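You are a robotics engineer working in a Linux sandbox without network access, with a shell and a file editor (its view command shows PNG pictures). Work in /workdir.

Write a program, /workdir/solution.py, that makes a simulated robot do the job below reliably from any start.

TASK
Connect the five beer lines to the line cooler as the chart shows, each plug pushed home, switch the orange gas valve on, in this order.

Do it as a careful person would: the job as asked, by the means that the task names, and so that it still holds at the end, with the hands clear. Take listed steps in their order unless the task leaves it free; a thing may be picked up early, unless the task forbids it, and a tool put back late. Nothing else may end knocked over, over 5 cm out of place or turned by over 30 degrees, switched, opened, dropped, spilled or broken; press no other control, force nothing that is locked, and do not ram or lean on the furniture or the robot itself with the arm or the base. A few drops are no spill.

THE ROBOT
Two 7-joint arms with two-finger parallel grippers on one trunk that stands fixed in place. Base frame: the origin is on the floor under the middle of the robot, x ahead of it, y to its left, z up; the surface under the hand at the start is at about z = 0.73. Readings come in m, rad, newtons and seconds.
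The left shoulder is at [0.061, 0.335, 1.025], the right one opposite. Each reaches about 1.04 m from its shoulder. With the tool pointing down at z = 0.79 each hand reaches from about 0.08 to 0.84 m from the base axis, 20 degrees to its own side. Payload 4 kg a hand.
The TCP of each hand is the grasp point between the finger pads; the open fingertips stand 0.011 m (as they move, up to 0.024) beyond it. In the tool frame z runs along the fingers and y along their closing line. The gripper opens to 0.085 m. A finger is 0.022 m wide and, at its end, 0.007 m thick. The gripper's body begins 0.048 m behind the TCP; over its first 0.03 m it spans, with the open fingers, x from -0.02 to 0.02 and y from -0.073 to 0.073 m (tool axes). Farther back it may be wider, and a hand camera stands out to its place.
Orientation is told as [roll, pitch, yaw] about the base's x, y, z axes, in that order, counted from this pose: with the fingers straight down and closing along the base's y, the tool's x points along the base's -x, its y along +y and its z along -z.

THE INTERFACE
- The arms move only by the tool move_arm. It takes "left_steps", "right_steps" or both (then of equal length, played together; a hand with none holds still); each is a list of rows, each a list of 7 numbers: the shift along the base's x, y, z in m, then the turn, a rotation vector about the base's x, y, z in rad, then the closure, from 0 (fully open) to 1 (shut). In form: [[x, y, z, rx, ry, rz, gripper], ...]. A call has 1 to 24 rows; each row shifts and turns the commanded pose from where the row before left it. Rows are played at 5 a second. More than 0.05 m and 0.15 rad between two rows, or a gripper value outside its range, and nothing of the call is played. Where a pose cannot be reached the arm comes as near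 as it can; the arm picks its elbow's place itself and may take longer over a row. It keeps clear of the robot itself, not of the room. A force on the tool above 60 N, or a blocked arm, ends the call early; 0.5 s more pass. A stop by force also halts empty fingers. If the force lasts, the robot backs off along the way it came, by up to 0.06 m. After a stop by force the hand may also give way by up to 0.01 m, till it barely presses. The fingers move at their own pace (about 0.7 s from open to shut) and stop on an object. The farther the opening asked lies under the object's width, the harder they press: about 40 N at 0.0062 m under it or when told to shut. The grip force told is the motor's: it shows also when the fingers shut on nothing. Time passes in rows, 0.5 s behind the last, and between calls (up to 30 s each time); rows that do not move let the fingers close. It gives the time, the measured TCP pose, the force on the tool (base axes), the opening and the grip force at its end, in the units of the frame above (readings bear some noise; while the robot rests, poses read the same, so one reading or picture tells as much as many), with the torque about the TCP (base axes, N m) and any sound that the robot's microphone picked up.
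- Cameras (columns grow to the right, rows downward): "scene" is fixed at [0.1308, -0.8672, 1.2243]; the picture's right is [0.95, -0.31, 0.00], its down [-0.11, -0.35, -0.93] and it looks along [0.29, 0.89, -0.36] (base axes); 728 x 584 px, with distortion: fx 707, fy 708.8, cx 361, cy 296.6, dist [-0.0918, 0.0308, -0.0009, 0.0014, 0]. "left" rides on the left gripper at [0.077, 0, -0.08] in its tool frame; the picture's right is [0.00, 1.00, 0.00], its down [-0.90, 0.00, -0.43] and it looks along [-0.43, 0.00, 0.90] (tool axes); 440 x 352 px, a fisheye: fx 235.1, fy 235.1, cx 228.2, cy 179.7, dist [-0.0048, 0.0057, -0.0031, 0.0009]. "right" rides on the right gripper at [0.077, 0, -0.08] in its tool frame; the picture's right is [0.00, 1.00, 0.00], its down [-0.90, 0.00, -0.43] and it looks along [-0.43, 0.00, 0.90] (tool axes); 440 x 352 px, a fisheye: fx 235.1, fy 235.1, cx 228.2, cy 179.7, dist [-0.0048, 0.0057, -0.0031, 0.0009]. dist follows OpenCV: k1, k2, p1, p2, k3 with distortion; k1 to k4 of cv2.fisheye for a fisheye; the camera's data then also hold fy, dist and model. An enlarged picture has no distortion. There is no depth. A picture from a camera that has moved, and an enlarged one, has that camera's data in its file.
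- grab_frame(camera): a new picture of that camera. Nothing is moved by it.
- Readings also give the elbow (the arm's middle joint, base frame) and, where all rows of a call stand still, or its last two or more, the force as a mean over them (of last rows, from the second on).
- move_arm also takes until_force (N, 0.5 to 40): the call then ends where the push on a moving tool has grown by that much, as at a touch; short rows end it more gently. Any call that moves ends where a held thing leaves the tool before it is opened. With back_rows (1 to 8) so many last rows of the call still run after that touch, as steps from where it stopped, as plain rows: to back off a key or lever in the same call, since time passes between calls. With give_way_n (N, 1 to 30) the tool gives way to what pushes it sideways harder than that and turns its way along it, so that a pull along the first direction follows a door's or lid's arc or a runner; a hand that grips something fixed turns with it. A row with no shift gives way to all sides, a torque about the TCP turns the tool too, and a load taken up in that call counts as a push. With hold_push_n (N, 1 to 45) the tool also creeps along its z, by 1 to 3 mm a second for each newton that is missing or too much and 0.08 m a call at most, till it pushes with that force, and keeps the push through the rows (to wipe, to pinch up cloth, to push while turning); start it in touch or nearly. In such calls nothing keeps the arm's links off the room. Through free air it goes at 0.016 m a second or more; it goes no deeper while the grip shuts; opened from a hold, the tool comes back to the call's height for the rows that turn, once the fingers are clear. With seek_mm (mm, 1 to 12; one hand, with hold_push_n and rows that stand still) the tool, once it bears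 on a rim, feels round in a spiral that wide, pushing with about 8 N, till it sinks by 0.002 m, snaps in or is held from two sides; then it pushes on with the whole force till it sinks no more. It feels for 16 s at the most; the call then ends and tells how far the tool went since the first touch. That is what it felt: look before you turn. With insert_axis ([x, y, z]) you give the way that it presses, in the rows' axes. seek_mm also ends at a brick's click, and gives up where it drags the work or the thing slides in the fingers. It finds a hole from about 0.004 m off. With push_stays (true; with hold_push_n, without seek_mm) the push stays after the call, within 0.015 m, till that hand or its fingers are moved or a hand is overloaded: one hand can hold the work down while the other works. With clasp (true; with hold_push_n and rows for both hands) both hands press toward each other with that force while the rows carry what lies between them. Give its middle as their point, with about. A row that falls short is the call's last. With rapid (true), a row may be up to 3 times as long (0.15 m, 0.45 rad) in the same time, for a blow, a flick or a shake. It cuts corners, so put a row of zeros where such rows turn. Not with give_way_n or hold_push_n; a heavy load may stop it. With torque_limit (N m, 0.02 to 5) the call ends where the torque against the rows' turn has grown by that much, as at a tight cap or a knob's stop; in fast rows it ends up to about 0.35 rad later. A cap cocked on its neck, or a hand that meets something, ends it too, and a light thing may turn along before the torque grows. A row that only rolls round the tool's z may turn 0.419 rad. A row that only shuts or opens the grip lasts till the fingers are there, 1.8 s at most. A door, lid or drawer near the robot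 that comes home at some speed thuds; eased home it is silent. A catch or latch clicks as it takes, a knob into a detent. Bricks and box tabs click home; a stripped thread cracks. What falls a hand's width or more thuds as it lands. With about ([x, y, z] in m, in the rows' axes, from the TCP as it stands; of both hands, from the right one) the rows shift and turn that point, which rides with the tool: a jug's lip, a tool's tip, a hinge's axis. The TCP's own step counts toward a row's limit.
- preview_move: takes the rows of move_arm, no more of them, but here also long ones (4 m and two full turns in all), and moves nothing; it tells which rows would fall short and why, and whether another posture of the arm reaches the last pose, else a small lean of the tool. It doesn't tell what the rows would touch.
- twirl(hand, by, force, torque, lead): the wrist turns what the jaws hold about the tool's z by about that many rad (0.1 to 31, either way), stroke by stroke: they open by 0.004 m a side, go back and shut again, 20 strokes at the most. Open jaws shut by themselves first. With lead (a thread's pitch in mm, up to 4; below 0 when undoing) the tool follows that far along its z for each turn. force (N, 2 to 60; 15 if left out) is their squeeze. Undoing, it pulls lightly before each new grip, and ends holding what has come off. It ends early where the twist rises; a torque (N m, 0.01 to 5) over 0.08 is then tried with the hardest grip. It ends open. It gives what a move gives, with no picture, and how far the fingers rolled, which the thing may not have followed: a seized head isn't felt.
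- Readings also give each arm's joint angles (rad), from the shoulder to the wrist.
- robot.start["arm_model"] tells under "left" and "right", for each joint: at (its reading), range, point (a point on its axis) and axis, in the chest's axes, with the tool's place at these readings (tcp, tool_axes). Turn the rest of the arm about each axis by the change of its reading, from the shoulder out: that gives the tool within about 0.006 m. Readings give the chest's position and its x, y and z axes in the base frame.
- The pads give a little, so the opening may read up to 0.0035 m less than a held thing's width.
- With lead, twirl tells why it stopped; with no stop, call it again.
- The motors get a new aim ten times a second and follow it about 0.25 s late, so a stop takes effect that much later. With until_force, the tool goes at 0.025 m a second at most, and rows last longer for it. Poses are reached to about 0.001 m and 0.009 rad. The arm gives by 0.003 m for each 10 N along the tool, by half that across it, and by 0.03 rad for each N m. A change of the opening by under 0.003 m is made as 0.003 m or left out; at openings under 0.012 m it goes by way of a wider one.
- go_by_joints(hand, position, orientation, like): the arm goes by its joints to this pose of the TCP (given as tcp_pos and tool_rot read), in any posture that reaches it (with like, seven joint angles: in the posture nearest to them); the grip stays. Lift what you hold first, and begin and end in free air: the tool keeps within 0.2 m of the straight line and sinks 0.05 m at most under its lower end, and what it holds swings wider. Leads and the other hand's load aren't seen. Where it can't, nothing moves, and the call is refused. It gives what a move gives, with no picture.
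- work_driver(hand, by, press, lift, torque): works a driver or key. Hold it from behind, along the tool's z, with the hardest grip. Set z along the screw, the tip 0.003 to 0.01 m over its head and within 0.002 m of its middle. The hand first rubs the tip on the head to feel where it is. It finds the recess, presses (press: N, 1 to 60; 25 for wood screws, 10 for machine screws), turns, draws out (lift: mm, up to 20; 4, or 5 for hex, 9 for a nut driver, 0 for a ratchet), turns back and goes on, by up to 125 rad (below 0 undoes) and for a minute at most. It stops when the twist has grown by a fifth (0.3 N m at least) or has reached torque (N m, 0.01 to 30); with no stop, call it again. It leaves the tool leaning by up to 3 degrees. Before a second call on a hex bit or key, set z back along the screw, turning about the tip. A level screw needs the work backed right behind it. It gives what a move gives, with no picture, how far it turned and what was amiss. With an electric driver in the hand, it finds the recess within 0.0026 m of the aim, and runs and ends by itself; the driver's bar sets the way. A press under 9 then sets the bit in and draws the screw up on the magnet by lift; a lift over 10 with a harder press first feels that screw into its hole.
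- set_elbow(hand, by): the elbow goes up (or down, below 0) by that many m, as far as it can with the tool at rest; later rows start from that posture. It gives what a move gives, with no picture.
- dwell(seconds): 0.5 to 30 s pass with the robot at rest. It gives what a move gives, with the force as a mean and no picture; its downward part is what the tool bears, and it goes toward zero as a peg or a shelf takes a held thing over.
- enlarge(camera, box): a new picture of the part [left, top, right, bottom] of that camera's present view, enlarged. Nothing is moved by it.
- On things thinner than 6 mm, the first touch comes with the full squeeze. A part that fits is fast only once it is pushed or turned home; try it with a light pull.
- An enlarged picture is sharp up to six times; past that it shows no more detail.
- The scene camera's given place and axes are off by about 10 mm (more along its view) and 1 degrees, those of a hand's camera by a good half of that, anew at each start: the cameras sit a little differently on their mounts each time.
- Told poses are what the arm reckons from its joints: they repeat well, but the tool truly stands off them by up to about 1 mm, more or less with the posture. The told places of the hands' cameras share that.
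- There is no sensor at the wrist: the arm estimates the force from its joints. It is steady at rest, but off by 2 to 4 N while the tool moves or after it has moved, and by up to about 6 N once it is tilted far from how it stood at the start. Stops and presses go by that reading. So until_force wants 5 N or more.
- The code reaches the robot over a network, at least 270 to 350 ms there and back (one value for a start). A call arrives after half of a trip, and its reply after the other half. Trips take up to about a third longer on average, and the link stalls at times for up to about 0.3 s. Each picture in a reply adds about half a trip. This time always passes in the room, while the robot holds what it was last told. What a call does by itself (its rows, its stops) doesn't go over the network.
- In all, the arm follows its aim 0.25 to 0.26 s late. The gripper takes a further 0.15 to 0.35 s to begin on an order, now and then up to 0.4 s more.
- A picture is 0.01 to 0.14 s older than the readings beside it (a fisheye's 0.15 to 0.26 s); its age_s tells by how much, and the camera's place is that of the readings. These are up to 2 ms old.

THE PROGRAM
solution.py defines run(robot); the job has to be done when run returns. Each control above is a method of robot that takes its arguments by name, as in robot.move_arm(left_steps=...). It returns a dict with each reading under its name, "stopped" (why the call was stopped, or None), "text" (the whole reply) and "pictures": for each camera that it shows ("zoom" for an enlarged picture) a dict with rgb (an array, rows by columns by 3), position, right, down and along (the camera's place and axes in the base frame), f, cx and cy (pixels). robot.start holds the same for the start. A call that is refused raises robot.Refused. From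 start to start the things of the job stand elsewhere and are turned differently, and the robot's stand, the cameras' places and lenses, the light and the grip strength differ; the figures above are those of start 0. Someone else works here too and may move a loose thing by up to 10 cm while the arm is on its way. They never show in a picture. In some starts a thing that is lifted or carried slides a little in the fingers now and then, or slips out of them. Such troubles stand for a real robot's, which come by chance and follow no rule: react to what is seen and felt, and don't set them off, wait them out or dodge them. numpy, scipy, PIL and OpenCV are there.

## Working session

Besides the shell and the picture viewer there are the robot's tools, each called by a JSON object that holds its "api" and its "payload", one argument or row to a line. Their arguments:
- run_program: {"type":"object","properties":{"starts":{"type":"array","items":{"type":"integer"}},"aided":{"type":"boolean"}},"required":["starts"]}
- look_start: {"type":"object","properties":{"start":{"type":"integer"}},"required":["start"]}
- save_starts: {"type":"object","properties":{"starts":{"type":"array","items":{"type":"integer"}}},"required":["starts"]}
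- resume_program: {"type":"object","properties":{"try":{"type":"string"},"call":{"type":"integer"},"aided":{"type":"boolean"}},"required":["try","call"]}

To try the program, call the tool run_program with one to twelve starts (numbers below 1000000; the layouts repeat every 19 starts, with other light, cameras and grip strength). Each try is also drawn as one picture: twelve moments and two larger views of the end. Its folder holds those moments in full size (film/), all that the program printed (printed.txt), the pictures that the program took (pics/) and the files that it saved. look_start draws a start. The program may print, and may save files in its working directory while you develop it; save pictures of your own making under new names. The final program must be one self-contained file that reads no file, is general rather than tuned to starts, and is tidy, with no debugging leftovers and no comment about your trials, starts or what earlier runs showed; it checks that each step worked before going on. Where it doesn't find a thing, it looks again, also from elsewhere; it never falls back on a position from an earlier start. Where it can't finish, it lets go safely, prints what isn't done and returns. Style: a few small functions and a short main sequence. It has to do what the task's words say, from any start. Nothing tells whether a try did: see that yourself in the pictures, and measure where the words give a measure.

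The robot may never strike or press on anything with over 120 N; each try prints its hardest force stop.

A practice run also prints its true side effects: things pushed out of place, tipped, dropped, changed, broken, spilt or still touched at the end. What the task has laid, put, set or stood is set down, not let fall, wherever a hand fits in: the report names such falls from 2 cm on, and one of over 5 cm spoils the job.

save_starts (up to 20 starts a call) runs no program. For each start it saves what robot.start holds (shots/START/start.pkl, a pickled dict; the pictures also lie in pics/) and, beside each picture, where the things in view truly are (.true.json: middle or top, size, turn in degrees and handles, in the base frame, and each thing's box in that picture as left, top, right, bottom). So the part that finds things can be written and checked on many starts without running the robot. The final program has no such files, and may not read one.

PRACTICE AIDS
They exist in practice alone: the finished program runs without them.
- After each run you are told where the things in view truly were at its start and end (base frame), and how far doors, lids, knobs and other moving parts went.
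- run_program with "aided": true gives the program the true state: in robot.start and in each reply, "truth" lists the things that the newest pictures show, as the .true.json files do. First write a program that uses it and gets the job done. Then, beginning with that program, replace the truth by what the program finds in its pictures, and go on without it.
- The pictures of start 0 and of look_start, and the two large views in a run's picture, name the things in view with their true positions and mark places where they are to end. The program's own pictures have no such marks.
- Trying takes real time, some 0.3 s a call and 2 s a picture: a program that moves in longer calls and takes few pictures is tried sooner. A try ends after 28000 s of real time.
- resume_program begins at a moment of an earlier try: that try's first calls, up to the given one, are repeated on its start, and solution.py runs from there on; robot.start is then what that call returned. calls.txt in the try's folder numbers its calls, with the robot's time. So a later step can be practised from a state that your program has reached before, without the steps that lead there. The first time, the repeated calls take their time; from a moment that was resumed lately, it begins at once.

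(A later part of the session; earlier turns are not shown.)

View /workdir/v/a.png

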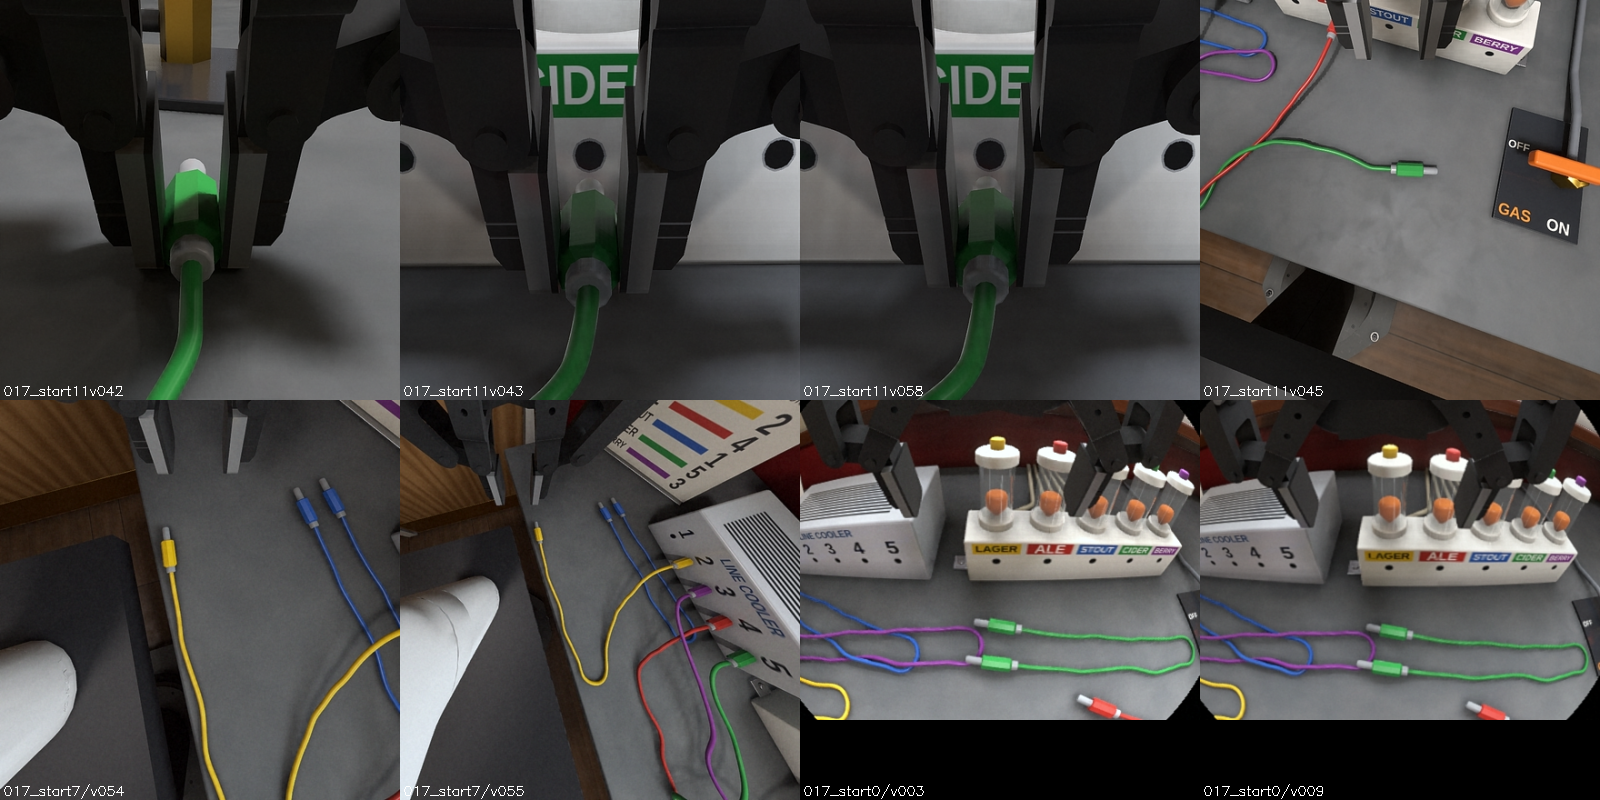

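```bash
cd /workdir/src; wc -l *.py; cat a_base.py b_cell.py
```

```text
  370 a_base.py
  298 b_cell.py
  149 c_plugs.py
  566 d_moves.py
   79 dev.py
   98 e_valve.py
   16 m_main.py
   26 m_resume.py
   14 m_survey.py
   29 m_test.py
 1645 total
"""Connects the five beer lines as the chart shows, then switches the gas on.

The hand cameras find the sockets (which also calibrates them), read the chart
and find each plug; a plug is measured again in the hand before it is pushed home.
Lengths are in m, angles in rad, forces in N, places in the base frame.
"""
import functools
import itertools
from collections import namedtuple

import cv2
import numpy as np
from scipy import ndimage, optimize
from scipy.spatial.transform import Rotation

UP = np.array([0.0, 0.0, 1.0])
HUES = {"yellow": 49, "red": 3, "blue": 221, "green": 129, "purple": 293}
COLOURS = list(HUES)

# The things of the job. A plug is measured from the middle of its coloured body.
COUNTER_Z, SOCKET_HEIGHT, HOLE_RADIUS = 0.73, 0.040, 0.0042
COOLER_PITCH, RAIL_PITCH = 0.05, 0.06
PLUG_RADIUS, PLUG_FRONT, PLUG_TIP, PLUG_COLLAR = 0.0075, 0.015, 0.031, -0.021
LINE_RADIUS = 0.0025
BAR_LENGTH, BAR_PITCH = 0.117, 0.032
HANDLE_TOP, HANDLE_LENGTH, HANDLE_WIDTH, HANDLE_HEEL = 0.060, 0.068, 0.014, 0.011

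# The robot, in tool axes.
FINGERS_DOWN = np.diag([-1.0, 1.0, -1.0])
CAMERA_AT = np.array([0.077, 0.0, -0.08])
CAMERA_LOOKS = np.array([-0.431, 0.0, 0.902])
FINGERTIP, WRIST, FULL_GAP = 0.0237, 0.31, 0.085
LEAST_YAW = -2.0
NEAREST_WRIST, FARTHEST_WRIST = 0.25, 0.71
ELBOW_OUT = (-0.45, 0.65, -1.35, 1.95, 0.75, 1.15, 1.9)
TRAVEL_Z = 0.96

# Handling: the place of the pads along a plug, openings around it, and where it is carried and staged.
GRIP_AT, WIDE_GAP, NARROW_GAP = -0.003, 0.024, 0.019
CARRY_HEIGHT, LANE, STAGE, HOME_WITHIN = 0.055, 0.085, 0.041, 0.0018

Pose = namedtuple("Pose", "at axes")
Plug = namedtuple("Plug", "at axis")
Box = namedtuple("Box", "at axes half")


class CannotFinish(Exception):
    """The job has to be left undone."""


# ---------------------------------------------------------------- geometry

def unit(v):
    return v / np.linalg.norm(v, axis=-1, keepdims=True)


def heading(yaw, rise=0.0):
    return np.array([np.cos(yaw) * np.cos(rise), np.sin(yaw) * np.cos(rise), np.sin(rise)])


def yaw_of(v):
    return np.arctan2(v[1], v[0])


def level_axes(yaw):
    """Columns: ahead, left and up."""
    return np.column_stack([heading(yaw), heading(yaw + np.pi / 2), UP])


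def attitude(yaw, roll=0.0, lean=0.0, flipped=False):
    """Tool axes for fingers that lean ahead toward yaw and are rolled about that heading.

    The camera is behind the fingers, or ahead of them when flipped.
    """
    axes = Rotation.from_euler("ZXY", [yaw, roll, -lean]).as_matrix() @ FINGERS_DOWN
    return axes * (-1, -1, 1) if flipped else axes


def angles_of(axes):
    """The inverse of attitude, with the yaw within the wrist's range."""
    yaw, roll, pitch = Rotation.from_matrix(axes @ FINGERS_DOWN).as_euler("ZXY")
    return np.array([(yaw - LEAST_YAW) % (2 * np.pi) + LEAST_YAW, roll, -pitch])


def shifted(pose, by):
    return Pose(pose.at + by, pose.axes)


def at_height(pose, z):
    return shifted(pose, (z - pose.at[2]) * UP)


def between(start, end, step=0.04, turn=0.12):
    """Poses in even steps after start, up to end."""
    first, last = angles_of(start.axes), angles_of(end.axes)
    count = int(max(np.linalg.norm(end.at - start.at) / step, np.linalg.norm(last - first) / turn)) + 1
    return [Pose(start.at + k * (end.at - start.at), attitude(*(first + k * (last - first))))
            for k in np.arange(1, count + 1) / count]


def grid(middle, across, down, width, height, pixel):
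    """The points of a flat picture of that size."""
    u = np.arange(-round(width / pixel / 2), round(width / pixel / 2) + 1) * pixel
    v = np.arange(-round(height / pixel / 2), round(height / pixel / 2) + 1) * pixel
    return middle + u[None, :, None] * across + v[:, None, None] * down


def clearance(points, boxes):
    """Each point's distance to the nearest box; below zero inside one."""
    least = np.full(points.shape[:-1], 1.0)
    for box in boxes:
        out = np.abs((points - box.at) @ box.axes) - box.half
        least = np.minimum(least, np.linalg.norm(np.maximum(out, 0), axis=-1) + np.minimum(out.max(-1), 0))
    return least


def hand_outline(gap):
    """Points on the edges of the gripper and its cameras, in tool axes."""
    half = gap / 2
    finger = [(0.011, half + 0.007, FINGERTIP), (0.011, half + 0.012, 0.012), (0.011, half + 0.0135, -0.008),
              (0.0135, half + 0.031, -0.019), (0.0135, 0.067, -0.064), (0.0135, 0.067, -0.075)]
    knuckle = [(0.0195, half + 0.016, -0.011), (0.0195, 0.02, -0.08), (0.03, 0.03, -0.098),
               (0.034, 0.034, -0.3)]
    lamp = [(-0.06, 0.02, -0.083), (-0.06, 0.02, -0.12)]
    camera = [(0.06, 0.02, -0.068), (0.098, 0.02, -0.078), (0.098, 0.02, -0.11), (0.085, 0.046, -0.135)]
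    points = []
    for edge, sides in ((finger, (1, -1)), (knuckle, (1, -1)), (lamp, (1,)), (camera, (1,))):
        line = np.vstack([np.linspace(a, b, int(np.linalg.norm(np.subtract(a, b)) / 0.012) + 2)
                          for a, b in zip(edge, edge[1:])])
        points += [line * (x, y, 1) for x in sides for y in (1, -1)]
    return np.vstack(points)


# ---------------------------------------------------------------- pictures

class View:
    """A picture of a hand camera; mount is that camera's shift and turn off its told place."""

    def __init__(self, picture, tool_axes, mount):
        self.picture, self.tool_axes = picture, tool_axes
        self.rgb = white_balanced(picture["rgb"])
        self.focal = np.array([picture["f"], picture.get("fy", picture["f"])])
        self.middle = np.array([picture["cx"], picture["cy"]])
        self.remount(mount)

    def remount(self, mount):
        turn = Rotation.from_rotvec(self.tool_axes @ mount[3:]).as_matrix()
        self.origin = self.picture["position"] + self.tool_axes @ mount[:3]
        self.axes = turn @ np.column_stack([self.picture[k] for k in ("right", "down", "along")])

    def radius(self, angle):
        """How far out in the picture a ray at that angle to the lens's axis lies."""
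        if self.picture.get("model") != "fisheye":
            return np.tan(np.minimum(angle, 1.5))
        return angle * np.polyval([*self.picture["dist"][::-1], 1], np.minimum(angle, 1.5) ** 2)

    def project(self, points):
        seen = (points - self.origin) @ self.axes
        out = np.hypot(seen[..., 0], seen[..., 1]) + 1e-12
        return seen[..., :2] * (self.radius(np.arctan2(out, seen[..., 2])) / out)[..., None] * self.focal + self.middle

    def rays(self, pixels):
        flat = (np.asarray(pixels) - self.middle) / self.focal
        out = np.linalg.norm(flat, axis=-1, keepdims=True) + 1e-12
        table = np.linspace(0, 1.45, 2000)
        angle = np.interp(out, self.radius(table), table)
        return np.concatenate([flat / out * np.sin(angle), np.cos(angle)], -1) @ self.axes.T

    def on_plane(self, pixels, point, normal):
        rays = self.rays(pixels)
        return self.origin + rays * (((point - self.origin) @ normal) / (rays @ normal))[..., None]

    def warp(self, image, points):
        """What image, laid over this picture, shows at a grid of points."""
        pixels = self.project(points).astype(np.float32)
        return cv2.remap(image, pixels[..., 0], pixels[..., 1], cv2.INTER_LINEAR)

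    def plan(self, image, height):
        """The image as a map of the level plane at that height, and the map's points."""
        points = grid(np.r_[self.origin[:2], height], *np.eye(3)[:2], 0.72, 0.72, 0.001)
        return self.warp(image, points), points

    def grey(self):
        return self.rgb.mean(-1)

    def tint(self, hue, spread):
        """For each pixel, from 0 to 1, how surely it has that hue; a blurred edge is cut at about half."""
        red, green, blue = np.moveaxis(cv2.GaussianBlur(self.rgb, (0, 0), 0.5), -1, 0)
        a, b = red - (green + blue) / 2, (green - blue) * 0.866
        off = np.abs((np.degrees(np.arctan2(b, a)) - hue + 180) % 360 - 180)
        chroma = np.hypot(a, b) * np.clip((spread + 4 - off) / 8, 0, 1)
        strength = chroma / (np.maximum(np.maximum(red, green), blue) + 15)
        share = chroma / (cv2.dilate(chroma, np.ones((7, 7))) + 1)
        return np.clip(np.minimum((strength - 0.14) / 0.16, (share - 0.25) / 0.35), 0, 1).astype(np.float32)

    def tints(self):
        return {name: self.tint(hue, 16 if name in ("yellow", "red") else 26) for name, hue in HUES.items()}

    def others(self, colour):
        """For each pixel, how surely it shows a line of another colour."""
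        return np.max([tint for name, tint in self.tints.items() if name != colour], 0)


def white_balanced(rgb):
    """The picture without the colour cast that its greyish parts show."""
    pixels = rgb.reshape(-1, 3)[::7].astype(np.float32)
    most, least = pixels.max(1), pixels.min(1)
    greyish = pixels[(least > 0.65 * most) & (least > 25) & (most < 250)]
    cast = np.median(greyish / greyish.mean(1, keepdims=True), 0) if len(greyish) > 100 else np.ones(3)
    return (rgb / cast).astype(np.float32)


def blobs(mask, least):
    """The pixels (column, row) of each patch of the mask with at least that area."""
    labels, _ = ndimage.label(mask)
    found = []
    for number, (rows, columns) in enumerate(ndimage.find_objects(labels), 1):
        pixels = np.argwhere(labels[rows, columns] == number)[:, ::-1] + (columns.start, rows.start)
        if len(pixels) >= least:
            found.append(pixels)
    return found


def bar_of(points):
    """The two ends and the width of the bar that flat points fill."""
    middle = points.mean(0)
    spread, directions = np.linalg.eigh(np.cov(points.T))
    width, length = np.sqrt(12 * np.maximum(spread, 0))
    return middle + np.outer([-0.5, 0.5], directions[:, 1] * length), width


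def matches(plan, unseen, points, stencil, least):
    """Yields the place, yaw and score of each spot of a plan (1 px a mm) that fits the stencil, best first.

    The stencil lists strips: from and to along the thing, the distances to either side (mm), and a weight.
    What is unseen near the thing counts mostly for it and never against it.
    """
    places, weights = [], []
    for first, last, asides, weight in stencil:
        strip = list(itertools.product(range(first, last + 1, 2), {*asides, *(-v for v in asides)}))
        places += strip
        weights += [weight / len(strip)] * len(strip)
    filled = np.minimum(plan + 0.8 * np.minimum(unseen, cv2.dilate(plan, np.ones((11, 11)))), 1)
    layers, layer = np.stack([plan, filled]), np.greater(weights, 0).astype(int)
    thick = (cv2.blur(filled, (9, 9)) > 0.7) & (cv2.blur(plan, (41, 41)) < 0.75)
    seeds = np.argwhere(thick[50:-50, 50:-50]) + 50
    yaws = np.linspace(-np.pi, np.pi, 120, endpoint=False)
    offsets = [np.round(places @ level_axes(yaw)[1::-1, :2].T).astype(int) for yaw in yaws]
    scores = np.array([layers[layer, seeds[:, :1] + at[:, 0], seeds[:, 1:] + at[:, 1]] @ weights for at in offsets])
    while scores.size and scores.max() > least:
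        turn, seed = np.unravel_index(scores.argmax(), scores.shape)
        at = points[tuple(seeds[seed])]
        yield at, yaws[turn], scores.max()
        scores[:, (np.abs((points[tuple(seeds.T)] - at) @ level_axes(yaws[turn])) < (0.025, 0.0095, 1)).all(1)] = 0


# ---------------------------------------------------------------- the hands

class Hand:
    """One arm with its gripper and camera."""

    def __init__(self, robot, name):
        self.robot, self.name, self.reply = robot, name, robot.start
        self.shoulder = np.add(robot.start["chest position"], robot.start["arm_model"][name]["point"][1])
        self.aim, self.opening, self.mount = self.pose, FULL_GAP, np.zeros(6)

    @property
    def pose(self):
        turn = Rotation.from_euler("xyz", self.reply[self.name + "_tool_rot"]).as_matrix()
        return Pose(np.array(self.reply[self.name + "_tcp_pos"]), turn @ FINGERS_DOWN)

    @property
    def force(self):
        return np.array(self.reply[self.name + "_wrist_force"])

    @property
    def gap(self):
        return self.reply[self.name + "_finger_gap"]

    @property
    def contorted(self):
        """Whether the arm has left the posture with the elbow up and out, from which it reaches everything."""
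        joints = self.reply[self.name + "_joint angles"]
        return joints[1] < 0.1 or joints[2] > -0.3 or joints[5] < 0.3 or np.abs(joints).max() > 3.0

    def eased(self, pose):
        """The pose, tilted as little as brings the wrist within the arm's range."""
        way = self.shoulder - pose.at
        span, back = np.linalg.norm(way), -pose.axes[:, 2]
        limits = (span ** 2 + WRIST ** 2 - np.square([NEAREST_WRIST, FARTHEST_WRIST])) / (2 * span * WRIST)
        angle = np.arccos(back @ way / span)
        tilt = np.clip(angle, *np.arccos(np.clip(limits, -1, 1))) - angle
        return Pose(pose.at, Rotation.from_rotvec(unit(np.cross(way, back)) * tilt).as_matrix() @ pose.axes)

    def reaches(self, *poses):
        return all(NEAREST_WRIST <= np.linalg.norm(pose.at - WRIST * pose.axes[:, 2] - self.shoulder) <= FARTHEST_WRIST
                   for pose in poses)

    def turns_to(self, pose):
        """Whether the last joint has the range for that yaw; it has more to the right where the arm points there."""
        return np.clip(yaw_of(pose.at - self.shoulder) - 0.75, -1.45, -0.8) < angles_of(pose.axes)[0] < 3.8

    def play(self, poses, **options):
        """Steps the aim through the poses. False if the robot stopped on the way."""
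        rows = []
        for pose in poses:
            step = np.r_[pose.at - self.aim.at, Rotation.from_matrix(pose.axes @ self.aim.axes.T).as_rotvec()]
            count = int(max(np.linalg.norm(step[:3]) / 0.048, np.linalg.norm(step[3:]) / 0.145)) + 1
            rows += [[float(v) for v in (*step / count, 1 - self.opening / FULL_GAP)]] * count
            self.aim = pose
        for first in range(0, len(rows), 24):
            self.reply = self.robot.move_arm(**{self.name + "_steps": rows[first:first + 24]}, **options)
            if self.reply["stopped"] or "out of reach" in self.reply["text"]:
                self.aim = self.pose
                return False
        return True

    def move(self, *goals, guard=None, step=0.04, settle=False):
        """Goes by way of the goals; with guard, until the force has grown by that much. True on arrival.

        With settle it comes to rest in free air, and later steps count from where it then truly is.
        """
        poses = []
        for start, end in zip((self.aim,) + goals, goals):
            poses += [self.eased(pose) for pose in between(start, end, step)]
        done = self.play(poses + poses[-1:] * (2 * settle), **({"until_force": guard} if guard else {}))
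< truncated lines 340-370 >
...pixel, half, frame - half)
        box = [int(v) for v in (*(pixel - half), *(pixel + half))]
        return View(self.robot.enlarge(camera=self.name, box=box)["pictures"]["zoom"], pose.axes, self.mount)


def facing(target, axes, distance):
    """The pose with those axes in which the hand camera looks at the target from that distance."""
    return Pose(target - axes @ (CAMERA_AT + distance * CAMERA_LOOKS), axes)


def overhead(target, axes, height):
    """The pose with those axes in which the hand camera is that high over the target."""
    return Pose(target + height * UP - axes @ CAMERA_AT, axes)


# ---------------------------------------------------------------- the sockets

class Row:
    """Five sockets side by side in an upright face, counted from the left."""

    def __init__(self, middle, yaw, pitch):
        self.middle, self.yaw, self.pitch = middle, yaw, pitch
        self.sightings = []

    @property
    def inward(self):
        return heading(self.yaw)

    @property
    def left(self):
        return heading(self.yaw + np.pi / 2)

    @property
    def holes(self):
        return self.middle + np.outer(2 - np.arange(5), self.left * self.pitch)

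    def box(self, middle, half):
        """A box placed in the row's own axes: inward, left and up."""
        return Box(self.middle + level_axes(self.yaw) @ middle, level_axes(self.yaw), np.array(half))

    def signs(self, view, image, width):
        """What stands over each socket, seen from straight ahead."""
        return [view.warp(image, grid(hole + 0.0205 * UP, -self.left, -UP, width, 0.026, 0.0005))
                for hole in self.holes]


def dark_spots(view, size):
    """The pixels at the middles of dark, oval spots of about that size on a light ground."""
    grey = view.grey()
    ground = cv2.morphologyEx(grey, cv2.MORPH_CLOSE, np.ones((int(size) * 2 + 3,) * 2, np.uint8))
    dark = 1 - grey / np.maximum(ground, 1)
    spots = []
    for pixels in blobs((dark > 0.4) & (ground > 35), max(4, 0.12 * size ** 2)):
        spread = np.linalg.eigvalsh(np.cov(pixels.T, bias=True)) + 1 / 12
        filled = len(pixels) / (4 * np.pi * np.sqrt(spread.prod()))
        if filled > 0.92 and spread[1] < 6 * spread[0] and 4 * np.sqrt(spread[1]) < 1.9 * size:
            spots.append(np.average(pixels, 0, dark[pixels[:, 1], pixels[:, 0]] - 0.35))
    return np.reshape(spots, (-1, 2))


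def spot_row(view, pitch):
    """The row of sockets with that pitch, or None if the view doesn't show it."""
    spots = dark_spots(view, 2 * HOLE_RADIUS * view.focal[0] / 0.29)
    spots = spots[view.rays(spots)[:, 2] < -0.2]
    points = view.on_plane(spots, (COUNTER_Z + SOCKET_HEIGHT) * UP, UP)
    best, least = None, 0.009
    for a, b in itertools.combinations(points, 2):
        scale = 4 * pitch / np.linalg.norm(a - b)
        if abs(scale - 1) < 0.085 and abs(a[1] - b[1]) > abs(a[0] - b[0]):
            misses = [np.linalg.norm(points - (a + k * (b - a)), axis=1).min() for k in (0.25, 0.5, 0.75)]
            cost = np.minimum(misses, 0.005).sum() + 0.02 * abs(scale - 1)
            if cost < least:
                yaw = yaw_of(np.cross((a - b) * np.sign(a[1] - b[1]), UP))
                best, least = Row((a + b) / 2, yaw, pitch), cost
    return best


def sight_holes(view, row):
    """The numbers and the pixels of the row's holes that the view shows."""
    spots = dark_spots(view, 2 * HOLE_RADIUS * view.focal[0] / np.linalg.norm(row.middle - view.origin))
    offsets = view.on_plane(spots, row.middle, row.inward)[:, None] - row.holes
    best, most = (np.zeros(0, int), np.zeros((0, 2))), 2.0
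    for offset in offsets[np.linalg.norm(offsets, axis=-1) < 0.024]:
        spot, number = np.nonzero(np.linalg.norm(offsets - offset, axis=-1) < 0.009)
        votes = len(set(number)) - np.linalg.norm(offset) / 0.015
        if len(number) >= 3 and votes + 1 > most:
            best, most = (number, spots[spot]), votes + 1
    return best


def adjust(rows, hands):
    """Fits the rows' places and the cameras' mounts to all sightings of the holes."""
    def misses(values):
        for hand, mount in zip(hands, values[:12].reshape(2, 6)):
            hand.mount = mount.copy()
        found = [values[:12] / np.tile([0.02] * 3 + [0.03] * 3, 2)]
        for row, place, guess in zip(rows, values[12:].reshape(-1, 4), start[12:].reshape(-1, 4)):
            row.middle, row.yaw = place[:3].copy(), place[3]
            found.append((place - guess) / (0.1, 0.1, 0.02, 0.2))
            for hand, view, numbers, pixels in row.sightings:
                view.remount(hand.mount)
                found.append((view.project(row.holes[numbers]) - pixels).ravel())
        return np.concatenate(found)

    start = np.concatenate([hand.mount for hand in hands] + [[*row.middle, row.yaw] for row in rows])
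    misses(optimize.least_squares(misses, start, loss="soft_l1", f_scale=0.7, x_scale=0.01).x)


class Cell:
    """What is known of the workplace: the hands, the two rows of sockets and what stands in the way."""

    def __init__(self, robot):
        self.left, self.right = self.hands = Hand(robot, "left"), Hand(robot, "right")
        self.cooler = self.rail = self.valve = None
        self.fixtures, self.filled, self.last_seen, self.misses = [], set(), {}, []

    @property
    def counter(self):
        return (self.cooler.middle[2] + self.rail.middle[2]) / 2 - SOCKET_HEIGHT

    @property
    def units(self):
        """The cooler, the rail and the fobs on it."""
        return [self.cooler.box((0.07, 0, 0), (0.07, 0.134, 0.06)), self.rail.box((0.03, 0, 0), (0.03, 0.154, 0.031)),
                self.rail.box((0.03, 0, 0), (0.022, 0.142, 0.148))]

    @property
    def obstacles(self):
        plugs = [s.row.box((-0.018, (2 - s.number) * s.row.pitch, 0), (0.018, 0.008, 0.008)) for s in self.filled]
        return self.units + plugs + self.fixtures

    def room(self, poses, gap=0.025):
        """The least distance between a hand in these poses and the obstacles."""
        outline = hand_outline(gap)
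        return clearance(np.array([pose.at + outline @ pose.axes.T for pose in poses]), self.obstacles).min()

    def travel(self, hand, goal):
        """Moves the empty hand to the goal, as high as it takes to clear everything. True on arrival."""
        for z in (self.counter + 0.075, self.counter + 0.14, TRAVEL_Z):
            way = [hand.aim, *(at_height(pose, max(z, pose.at[2])) for pose in (hand.aim, goal)), goal]
            crossing = [hand.eased(pose) for pose in between(way[1], way[2], 0.02)]
            if self.room(crossing, hand.opening) > min(0.015, self.room(way[1:3], hand.opening) - 0.001):
                break
        return hand.move(*way[1:], settle=True)


def find_row(hand, pitch, side):
    """Looks along the counter, from that side on, for the row with that pitch."""
    for y, yaw, x in ((0.18, 0, 0.35), (0.28, 0, 0.38), (0.08, 0, 0.38), (0.2, -0.15, 0.43), (0.36, 0, 0.33), (0, 0, 0.33)):
        hand.move(Pose(np.array([x, side * y, TRAVEL_Z]), attitude(side * yaw, lean=0.42)), settle=True)
        ahead = hand.pose.at + hand.pose.axes @ (CAMERA_AT + CAMERA_LOOKS)
        row = spot_row(hand.look(ahead, 2.0), pitch) or spot_row(hand.look(), pitch)
        if row:
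            return row
    raise CannotFinish("the sockets were not found")


def survey_row(cell, hand, row, wanted=4):
    """Sights the row's holes from several sides, which also calibrates the hand's camera."""
    angles = ((0, 0, 0.3), (0, 0.45, 0.4), (0.5, 0, 0.45), (0, 0, 0.75), (-0.5, 0, 0.45), (0, -0.45, 0.4),
              (0.3, 0.3, 0.6), (-0.3, -0.3, 0.6), (0.3, 0, 0.2), (-0.3, 0, 0.2))
    for yaw, roll, lean in angles:
        pose = facing(row.middle + 0.012 * UP, attitude(row.yaw + yaw, roll, lean), 0.23)
        if wanted and hand.reaches(pose) and cell.room([pose], FULL_GAP) > 0.02 and cell.travel(hand, pose):
            view = hand.look()
            numbers, pixels = sight_holes(view, row)
            if len(numbers):
                row.sightings.append((hand, view, numbers, pixels))
                adjust([cell.cooler, cell.rail], cell.hands)
                wanted -= 1
    if wanted > 1:
        raise CannotFinish("the sockets could not be measured")


def ready(hand):
    """A pose high over the counter, between the shoulder and the middle."""
    return Pose(hand.shoulder + (0.32, -0.16 * np.sign(hand.shoulder[1]), 0.0), attitude(0))


def park(cell):
    """Takes the right hand out of the left one's way."""
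    cell.travel(cell.right, Pose(cell.right.shoulder + (0.25, -0.3, 0.0), attitude(0)))


def unwind(cell):
    """Brings the left arm back to its usual posture, if it has left that."""
    hand = cell.left
    if hand.contorted:
        hand.move(at_height(hand.aim, max(hand.aim.at[2], TRAVEL_Z + 0.04)))
        hand.rearrange(ready(hand))


def survey(cell):
    left, right = cell.hands
    left.rearrange(ready(left))
    right.rearrange(ready(right))
    cell.cooler, cell.rail = find_row(left, COOLER_PITCH, 1), find_row(right, RAIL_PITCH, -1)
    survey_row(cell, right, cell.rail)
    cell.valve = find_valve(cell)
    cell.fixtures.append(Box(cell.valve.pivot + 0.023 * heading(cell.valve.yaw) - 0.03 * UP, level_axes(cell.valve.yaw),
                             np.array([0.036, 0.012, 0.031])))
    park(cell)
    survey_row(cell, left, cell.rail)
    survey_row(cell, left, cell.cooler)


# ---------------------------------------------------------------- the chart

class Socket(namedtuple("Socket", "row number colour")):
    @property
    def hole(self):
        return self.row.holes[self.number]

    def plug(self, short=0.0):
        """A plug in line with this socket and that far short of home."""
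        return Plug(self.hole - (PLUG_FRONT + short) * self.row.inward, self.row.inward)


def chart_point(along, row):
    """Flat chart coordinates: along the bars from their middle, and down from the top bar."""
    return np.stack(np.broadcast_arrays(along, np.multiply(row, BAR_PITCH)), -1).astype(np.float32)


def through(homography, points):
    return cv2.perspectiveTransform(points.reshape(1, -1, 2), homography).reshape(points.shape)


def spot_chart(view):
    """The homography from the chart to the picture and the bars' colours from the top, or None."""
    tints = np.dstack([view.tints[name] for name in COLOURS])
    bars = []
    for layer in np.moveaxis(tints, -1, 0):
        for pixels in blobs(layer > 0.5, 50):
            ends, width = bar_of(pixels)
            length = np.linalg.norm(ends[1] - ends[0])
            if 5 * width < length < 25 * width and len(pixels) > 0.8 * length * width:
                rays = view.rays(ends)
                bars.append(ends if np.cross(rays[0], rays[1])[2] < 0 else ends[::-1])

    def shares(rows):
        u, v = np.round(through(homography, chart_point(np.linspace(-0.45, 0.45, 15) * BAR_LENGTH, rows[:, None]))).T
        return tints[v.clip(0, len(tints) - 1).astype(int), u.clip(0, tints.shape[1] - 1).astype(int)].mean(0)

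    best, most = None, 3.3
    for upper, lower in itertools.permutations(bars, 2):
        if view.rays(upper)[:, 2].sum() < view.rays(lower)[:, 2].sum():
            continue
        for first, second in itertools.combinations(range(5), 2):
            corners = chart_point(np.array([-0.5, 0.5, -0.5, 0.5]) * BAR_LENGTH, [first, first, second, second])
            homography = cv2.getPerspectiveTransform(corners, np.vstack([upper, lower]).astype(np.float32))
            on_bars = shares(np.arange(5.0))
            rows, colours = optimize.linear_sum_assignment(-on_bars)
            score = on_bars[rows, colours].sum() - shares(np.arange(4) + 0.5).sum() + 0.1 * (second - first)
            if score > most and on_bars[rows, colours].min() > 0.4:
                best, most = (homography, [COLOURS[k] for k in colours]), score
    return best


def chart_box(view, homography):
    """The chart as an obstacle, placed by the size of its bars in the view."""
    flat = chart_point(np.array([-0.5, 0.5, -0.5, 0.5]) * BAR_LENGTH, [0, 0, 4, 4])
    rays = view.rays(through(homography, flat)) @ view.axes
    _, turn, shift = cv2.solvePnP(np.c_[flat, np.zeros(4)], rays[:, :2] / rays[:, 2:], np.eye(3), None,
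                                  flags=cv2.SOLVEPNP_IPPE)
    axes = view.axes @ cv2.Rodrigues(turn)[0]
    middle = view.origin + view.axes @ shift.ravel() + axes @ (-0.013, 0.045, 0.04)
    return Box(middle, axes, np.array([0.148, 0.125, 0.046]))


def match_numerals(cell, view, homography):
    """For each bar, the cooler port under the numeral that stands beside the bar; None if unclear."""
    signs = np.median([cell.cooler.signs(seen, seen.grey(), 0.02) for _, seen, _, _ in cell.cooler.sightings], 0)
    likeness = np.zeros((5, 5))
    for bar in range(5):
        for pixel in (0.00058, 0.00063, 0.00068):
            flat = grid(chart_point(0.705 * BAR_LENGTH, bar), np.array([1, 0]), np.array([0, 1]), 0.04, 0.046, pixel)
            pixels = through(homography, flat.astype(np.float32))
            patch = cv2.remap(view.grey(), pixels[..., 0], pixels[..., 1], cv2.INTER_LINEAR)
            scores = [cv2.matchTemplate(patch, sign.astype(np.float32), cv2.TM_CCOEFF_NORMED).max() for sign in signs]
            likeness[bar] = np.maximum(likeness[bar], scores)
    ranked = sorted((likeness[range(5), ports].sum(), ports) for ports in itertools.permutations(range(5)))
    return ranked[-1][1] if ranked[-1][0] > max(3.0, ranked[-2][0] + 0.15) else None


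def outlet_numbers(rail):
    """For each colour, the fob outlet under the label of that colour."""
    shares = np.mean([[np.mean(rail.signs(view, view.tints[name], 0.05), (1, 2)) for name in COLOURS]
                      for _, view, _, _ in rail.sightings], 0)
    colours, numbers = optimize.linear_sum_assignment(-shares)
    if shares[colours, numbers].min() < 0.1:
        raise CannotFinish("the labels of the fob outlets could not be read")
    return dict(zip(COLOURS, numbers))


def read_chart(cell):
    """For each colour, its two sockets: the cooler port and the fob outlet."""
    hand, row, outlets = cell.left, cell.cooler, outlet_numbers(cell.rail)
    for side, yaw, back in ((0.2, 0.35, 0.13), (0.3, 0.1, 0.1), (0.1, 0.7, 0.1), (0, 0, 0.15), (-0.4, 0, 0.15)):
        pose = at_height(Pose(row.middle + side * row.left - back * row.inward, attitude(row.yaw + yaw, lean=0.6)), 1.0)
        cell.travel(hand, pose)
        view = hand.look()
        chart = spot_chart(view)
        if chart:
            view = hand.look(chart_box(view, chart[0]).at, 0.36)
            chart = spot_chart(view)
        ports = chart and match_numerals(cell, view, chart[0])
        if ports:
            cell.fixtures.append(chart_box(view, chart[0]))
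            return {colour: (Socket(row, port, colour), Socket(cell.rail, outlets[colour], colour))
                    for colour, port in zip(chart[1], ports)}
    raise CannotFinish("the chart could not be read")
```

```bash
cd /workdir/src; cat c_plugs.py
```

```text
# ---------------------------------------------------------------- seeing plugs

# Colour on a plug's body and line; none beside them, on its tip or on its collar.
PLUG_STENCIL = ((-12, 12, (0, 3, 5), 1.0), (-30, -24, (0, 1), 0.3), (-12, 12, (11,), -0.3), (-30, -20, (7,), -0.2),
                (19, 31, (0, 2, 5), -0.6), (-19, -17, (0, 2, 4), -0.2))


def hidden(cell, view, point):
    """Whether an obstacle stands between the camera and the point."""
    return clearance(np.linspace(point, view.origin, 150), cell.obstacles).min() < 0.001


def spot_plugs(cell, view, colour):
    """The loose plugs of that colour that the view shows, taken to lie on the counter."""
    (plan, points), (unseen, _) = (view.plan(image, cell.counter + PLUG_RADIUS)
                                   for image in (view.tints[colour], view.others(colour)))
    plugs = []
    for at, yaw, score in matches(plan, unseen, points, PLUG_STENCIL, 0.85):
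        if not hidden(cell, view, at):
            plug, misfit = fit_plug([view], colour, Plug(at, heading(yaw)), np.eye(3), (0.003, 0.003, 0, 0, 0, 0.1))
            DBG.append((colour, plug, score, misfit))  # DEV
            if score - 2 * misfit > 0.78:
                plugs.append(plug)
    return plugs


DBG = []  # DEV
def sketch(plug, origin, rays, blur, bleed):
    """How much of the plug's colour each ray would meet, and where it passes the plug: along it and aside."""
    slant = rays @ plug.axis
    sine = np.sqrt(1 - slant ** 2)
    offset = origin - plug.at
    aside = np.abs(np.cross(rays, plug.axis) @ offset) / sine
    along = (offset @ plug.axis - slant * (rays @ offset)) / sine ** 2
    parts = [(PLUG_FRONT, PLUG_TIP, 0.004, 0), (-PLUG_FRONT, PLUG_FRONT, 0.97 * PLUG_RADIUS, 1),
             (PLUG_COLLAR, -PLUG_FRONT, 0.005, 0), (PLUG_COLLAR - 0.01, PLUG_COLLAR, LINE_RADIUS, 1)]
    parts.sort(key=lambda part: -max(part[0] - offset @ plug.axis, offset @ plug.axis - part[1]))
    colour = np.zeros(len(rays))
    for first, last, radius, coloured in parts:
        chord = np.abs(slant) * np.sqrt(np.maximum(radius ** 2 - aside ** 2, 0))
        inside = np.minimum(radius - aside, np.minimum(along - first, last - along) * sine + chord)
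        colour += (coloured - colour) * np.clip(0.5 + (inside + (2 * coloured - 1) * bleed) / blur, 0, 1)
    return colour, along, aside


def fit_plug(views, colour, guess, axes, spread, strip=PLUG_RADIUS + 0.002):
    """The plug that best explains the views, and how ill it does so (0 to 1).

    It may differ from the guess by about spread: three shifts along the columns of axes, then three turns about them.
    Only what lies within strip of its axis counts.
    """
    def varied(values):
        change = values[:6] * spread
        return Plug(guess.at + axes @ change[:3], Rotation.from_rotvec(axes @ change[3:]).apply(guess.axis))

    def misses(values):
        found = [(sketch(varied(values), origin, rays, blur, 0.0002 * values[6])[0] - seen) * weights * 0.6
                 for origin, rays, seen, weights in samples]
        return np.concatenate([*found, values])

    images, values = [np.dstack([view.tints[colour], view.others(colour)]) for view in views], np.zeros(7)
    for blur in (0.005, 0.0025, 0.0012):
        plug, samples = varied(values), []
        for view, image in zip(views, images):
            across = unit(np.cross(plug.axis, plug.at - view.origin))
            points = grid(plug.at, across, unit(np.cross(plug.at - view.origin, across)), 0.028, 0.07, 0.0005)
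            own, other = np.moveaxis(view.warp(image, points), -1, 0)
            clear = 1 - cv2.dilate(other, np.ones((5, 5)))
            seen, share = (cv2.GaussianBlur(layer, (0, 0), blur / 0.002).ravel() for layer in (own * clear, clear))
            rays = unit(points.reshape(-1, 3) - view.origin)
            _, along, aside = sketch(plug, view.origin, rays, blur, 0)
            near = (aside < strip) & (along > PLUG_COLLAR - 0.004) & (along < PLUG_TIP + 0.003)
            samples.append((view.origin, rays[near], (seen / (share + 1e-3))[near], clear.ravel()[near]))
        result = optimize.least_squares(misses, values, max_nfev=25)
        values = result.x
    weights = np.concatenate([sample[3] for sample in samples])
    return varied(values), np.abs(result.fun[:-7]).sum() / 0.6 / weights.sum() if weights.mean() > 0.3 else 1.0


def locate_plug(cell, views, colour, plug):
    """The plug, so far known from the first view alone, as both views show it; or None.

    It may lie flat, on top of lines, or nose down with its tail held up by its own line.
    """
    ray = (views[0].origin - plug.at) / (views[0].origin - plug.at)[2]
    best, least, floor = None, 0.13, cell.counter + PLUG_RADIUS
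    for lift, droop in ((0, 0), (0.005, 0.25), (0.012, 0.55), (0.01, 0), (0.019, 0.9), (0.022, 0.2)):
        guess = Plug(plug.at + lift * ray, unit(plug.axis - np.tan(droop) * ray))
        fit, misfit = fit_plug(views, colour, guess, level_axes(yaw_of(guess.axis)), (0.003, 0.002, 0.001, 0, 0.03, 0.05))
        print('MISFIT2', lift, droop, round(misfit, 3), _pl(fit), _err(fit, colour))  # DEV
        if misfit < least and fit.at[2] > floor - 0.002:
            best, least = Plug(np.r_[fit.at[:2], max(fit.at[2], floor)], fit.axis), misfit - 0.01
    return best


def sight_plugs(cell, view):
    """The loose plugs that the view shows, by colour; the cell remembers where they were."""
    plugs = {colour: spot_plugs(cell, view, colour) for colour in COLOURS}
    cell.last_seen.update({colour: np.mean([plug.at for plug in found], 0) for colour, found in plugs.items() if found})
    return plugs


def trace_line(cell, view, colour, plug, steps=26):
    """Places along the plug's line, 0.01 m apart, each pointing the way to the plug.

    The best few hundred paths are followed side by side, which bridges the stretches where the line is covered.
    """
    image = cv2.GaussianBlur(view.tints[colour] + 0.4 * view.others(colour), (0, 0), 1.0)
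    tail = plug.at + np.outer((PLUG_COLLAR, PLUG_COLLAR - 0.01), plug.axis)
    start, onward = view.on_plane(view.project(tail), (cell.counter + LINE_RADIUS) * UP, UP)
    turns, paths = np.linspace(-0.7, 0.7, 15), np.array([[start, start + 1e-4 * unit(onward - start)]])
    scores, peaks, best, most = np.zeros(1), np.zeros(1), paths[0], 0
    while len(paths) and paths.shape[1] < steps + 2:
        yaws = yaw_of((paths[:, -1] - paths[:, -2]).T)[:, None] + turns
        strides = 0.01 * np.stack([np.cos(yaws), np.sin(yaws), 0 * yaws], -1)
        ends = paths[:, -1:] + strides
        seen = np.mean([view.warp(image, ends - k * strides) for k in (0, 0.33, 0.67)], 0)
        fresh = np.linalg.norm(ends[:, :, None] - paths[:, None], axis=-1).min(-1) > 0.006
        totals = (scores[:, None] + seen * fresh - 0.4 - 0.7 * turns ** 2).ravel()
        order = np.argsort(-totals)
        order = order[totals[order] > peaks[order // len(turns)] - 2.0]
        cells = np.round(np.c_[ends.reshape(-1, 3)[order] / 0.003, yaws.ravel()[order] / 0.25])
        order = order[np.sort(np.unique(cells, axis=0, return_index=True)[1])[:200]]
        paths = np.concatenate([paths[order // len(turns)], ends.reshape(-1, 1, 3)[order]], 1)
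        scores, peaks = totals[order], np.maximum(peaks[order // len(turns)], totals[order])
        if len(paths) and scores[0] > most:
            best, most = paths[0], scores[0]
    return [Plug(at, unit(nearer - farther)) for nearer, at, farther in zip(best[1:], best[2:], best[3:])]


def centre_on_line(view, colour, place):
    """The place moved sideways to where the view shows the line, which may hang in the air."""
    strip = grid(place.at, np.cross(UP, place.axis), place.axis, 0.04, 0.016, 0.001)
    shown = ndimage.gaussian_filter1d(view.warp(view.tints[colour], strip).mean(0), 1.5)
    middle = strip[len(strip) // 2]
    return Plug(middle[np.argmax(shown - 15 * np.linalg.norm(middle - place.at, axis=1))], place.axis)


def crowding(views, colour, points):
    """How surely something of that colour is at each point of a grid: some view shows it and none sees through it."""
    shown, free = [], []
    for view in views:
        ray = (points - view.origin) @ view.tool_axes
        past_fingers = ray[..., 2] * (CAMERA_AT[0] - 0.011) > -ray[..., 0] * (FINGERTIP - CAMERA_AT[2])
        shown.append(view.warp(view.tints[colour], points) * past_fingers)
        free.append(view.warp(1 - view.tints[colour], points) * past_fingers)
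    return np.minimum(np.max(shown, 0), 1 - np.max(free, 0))
```

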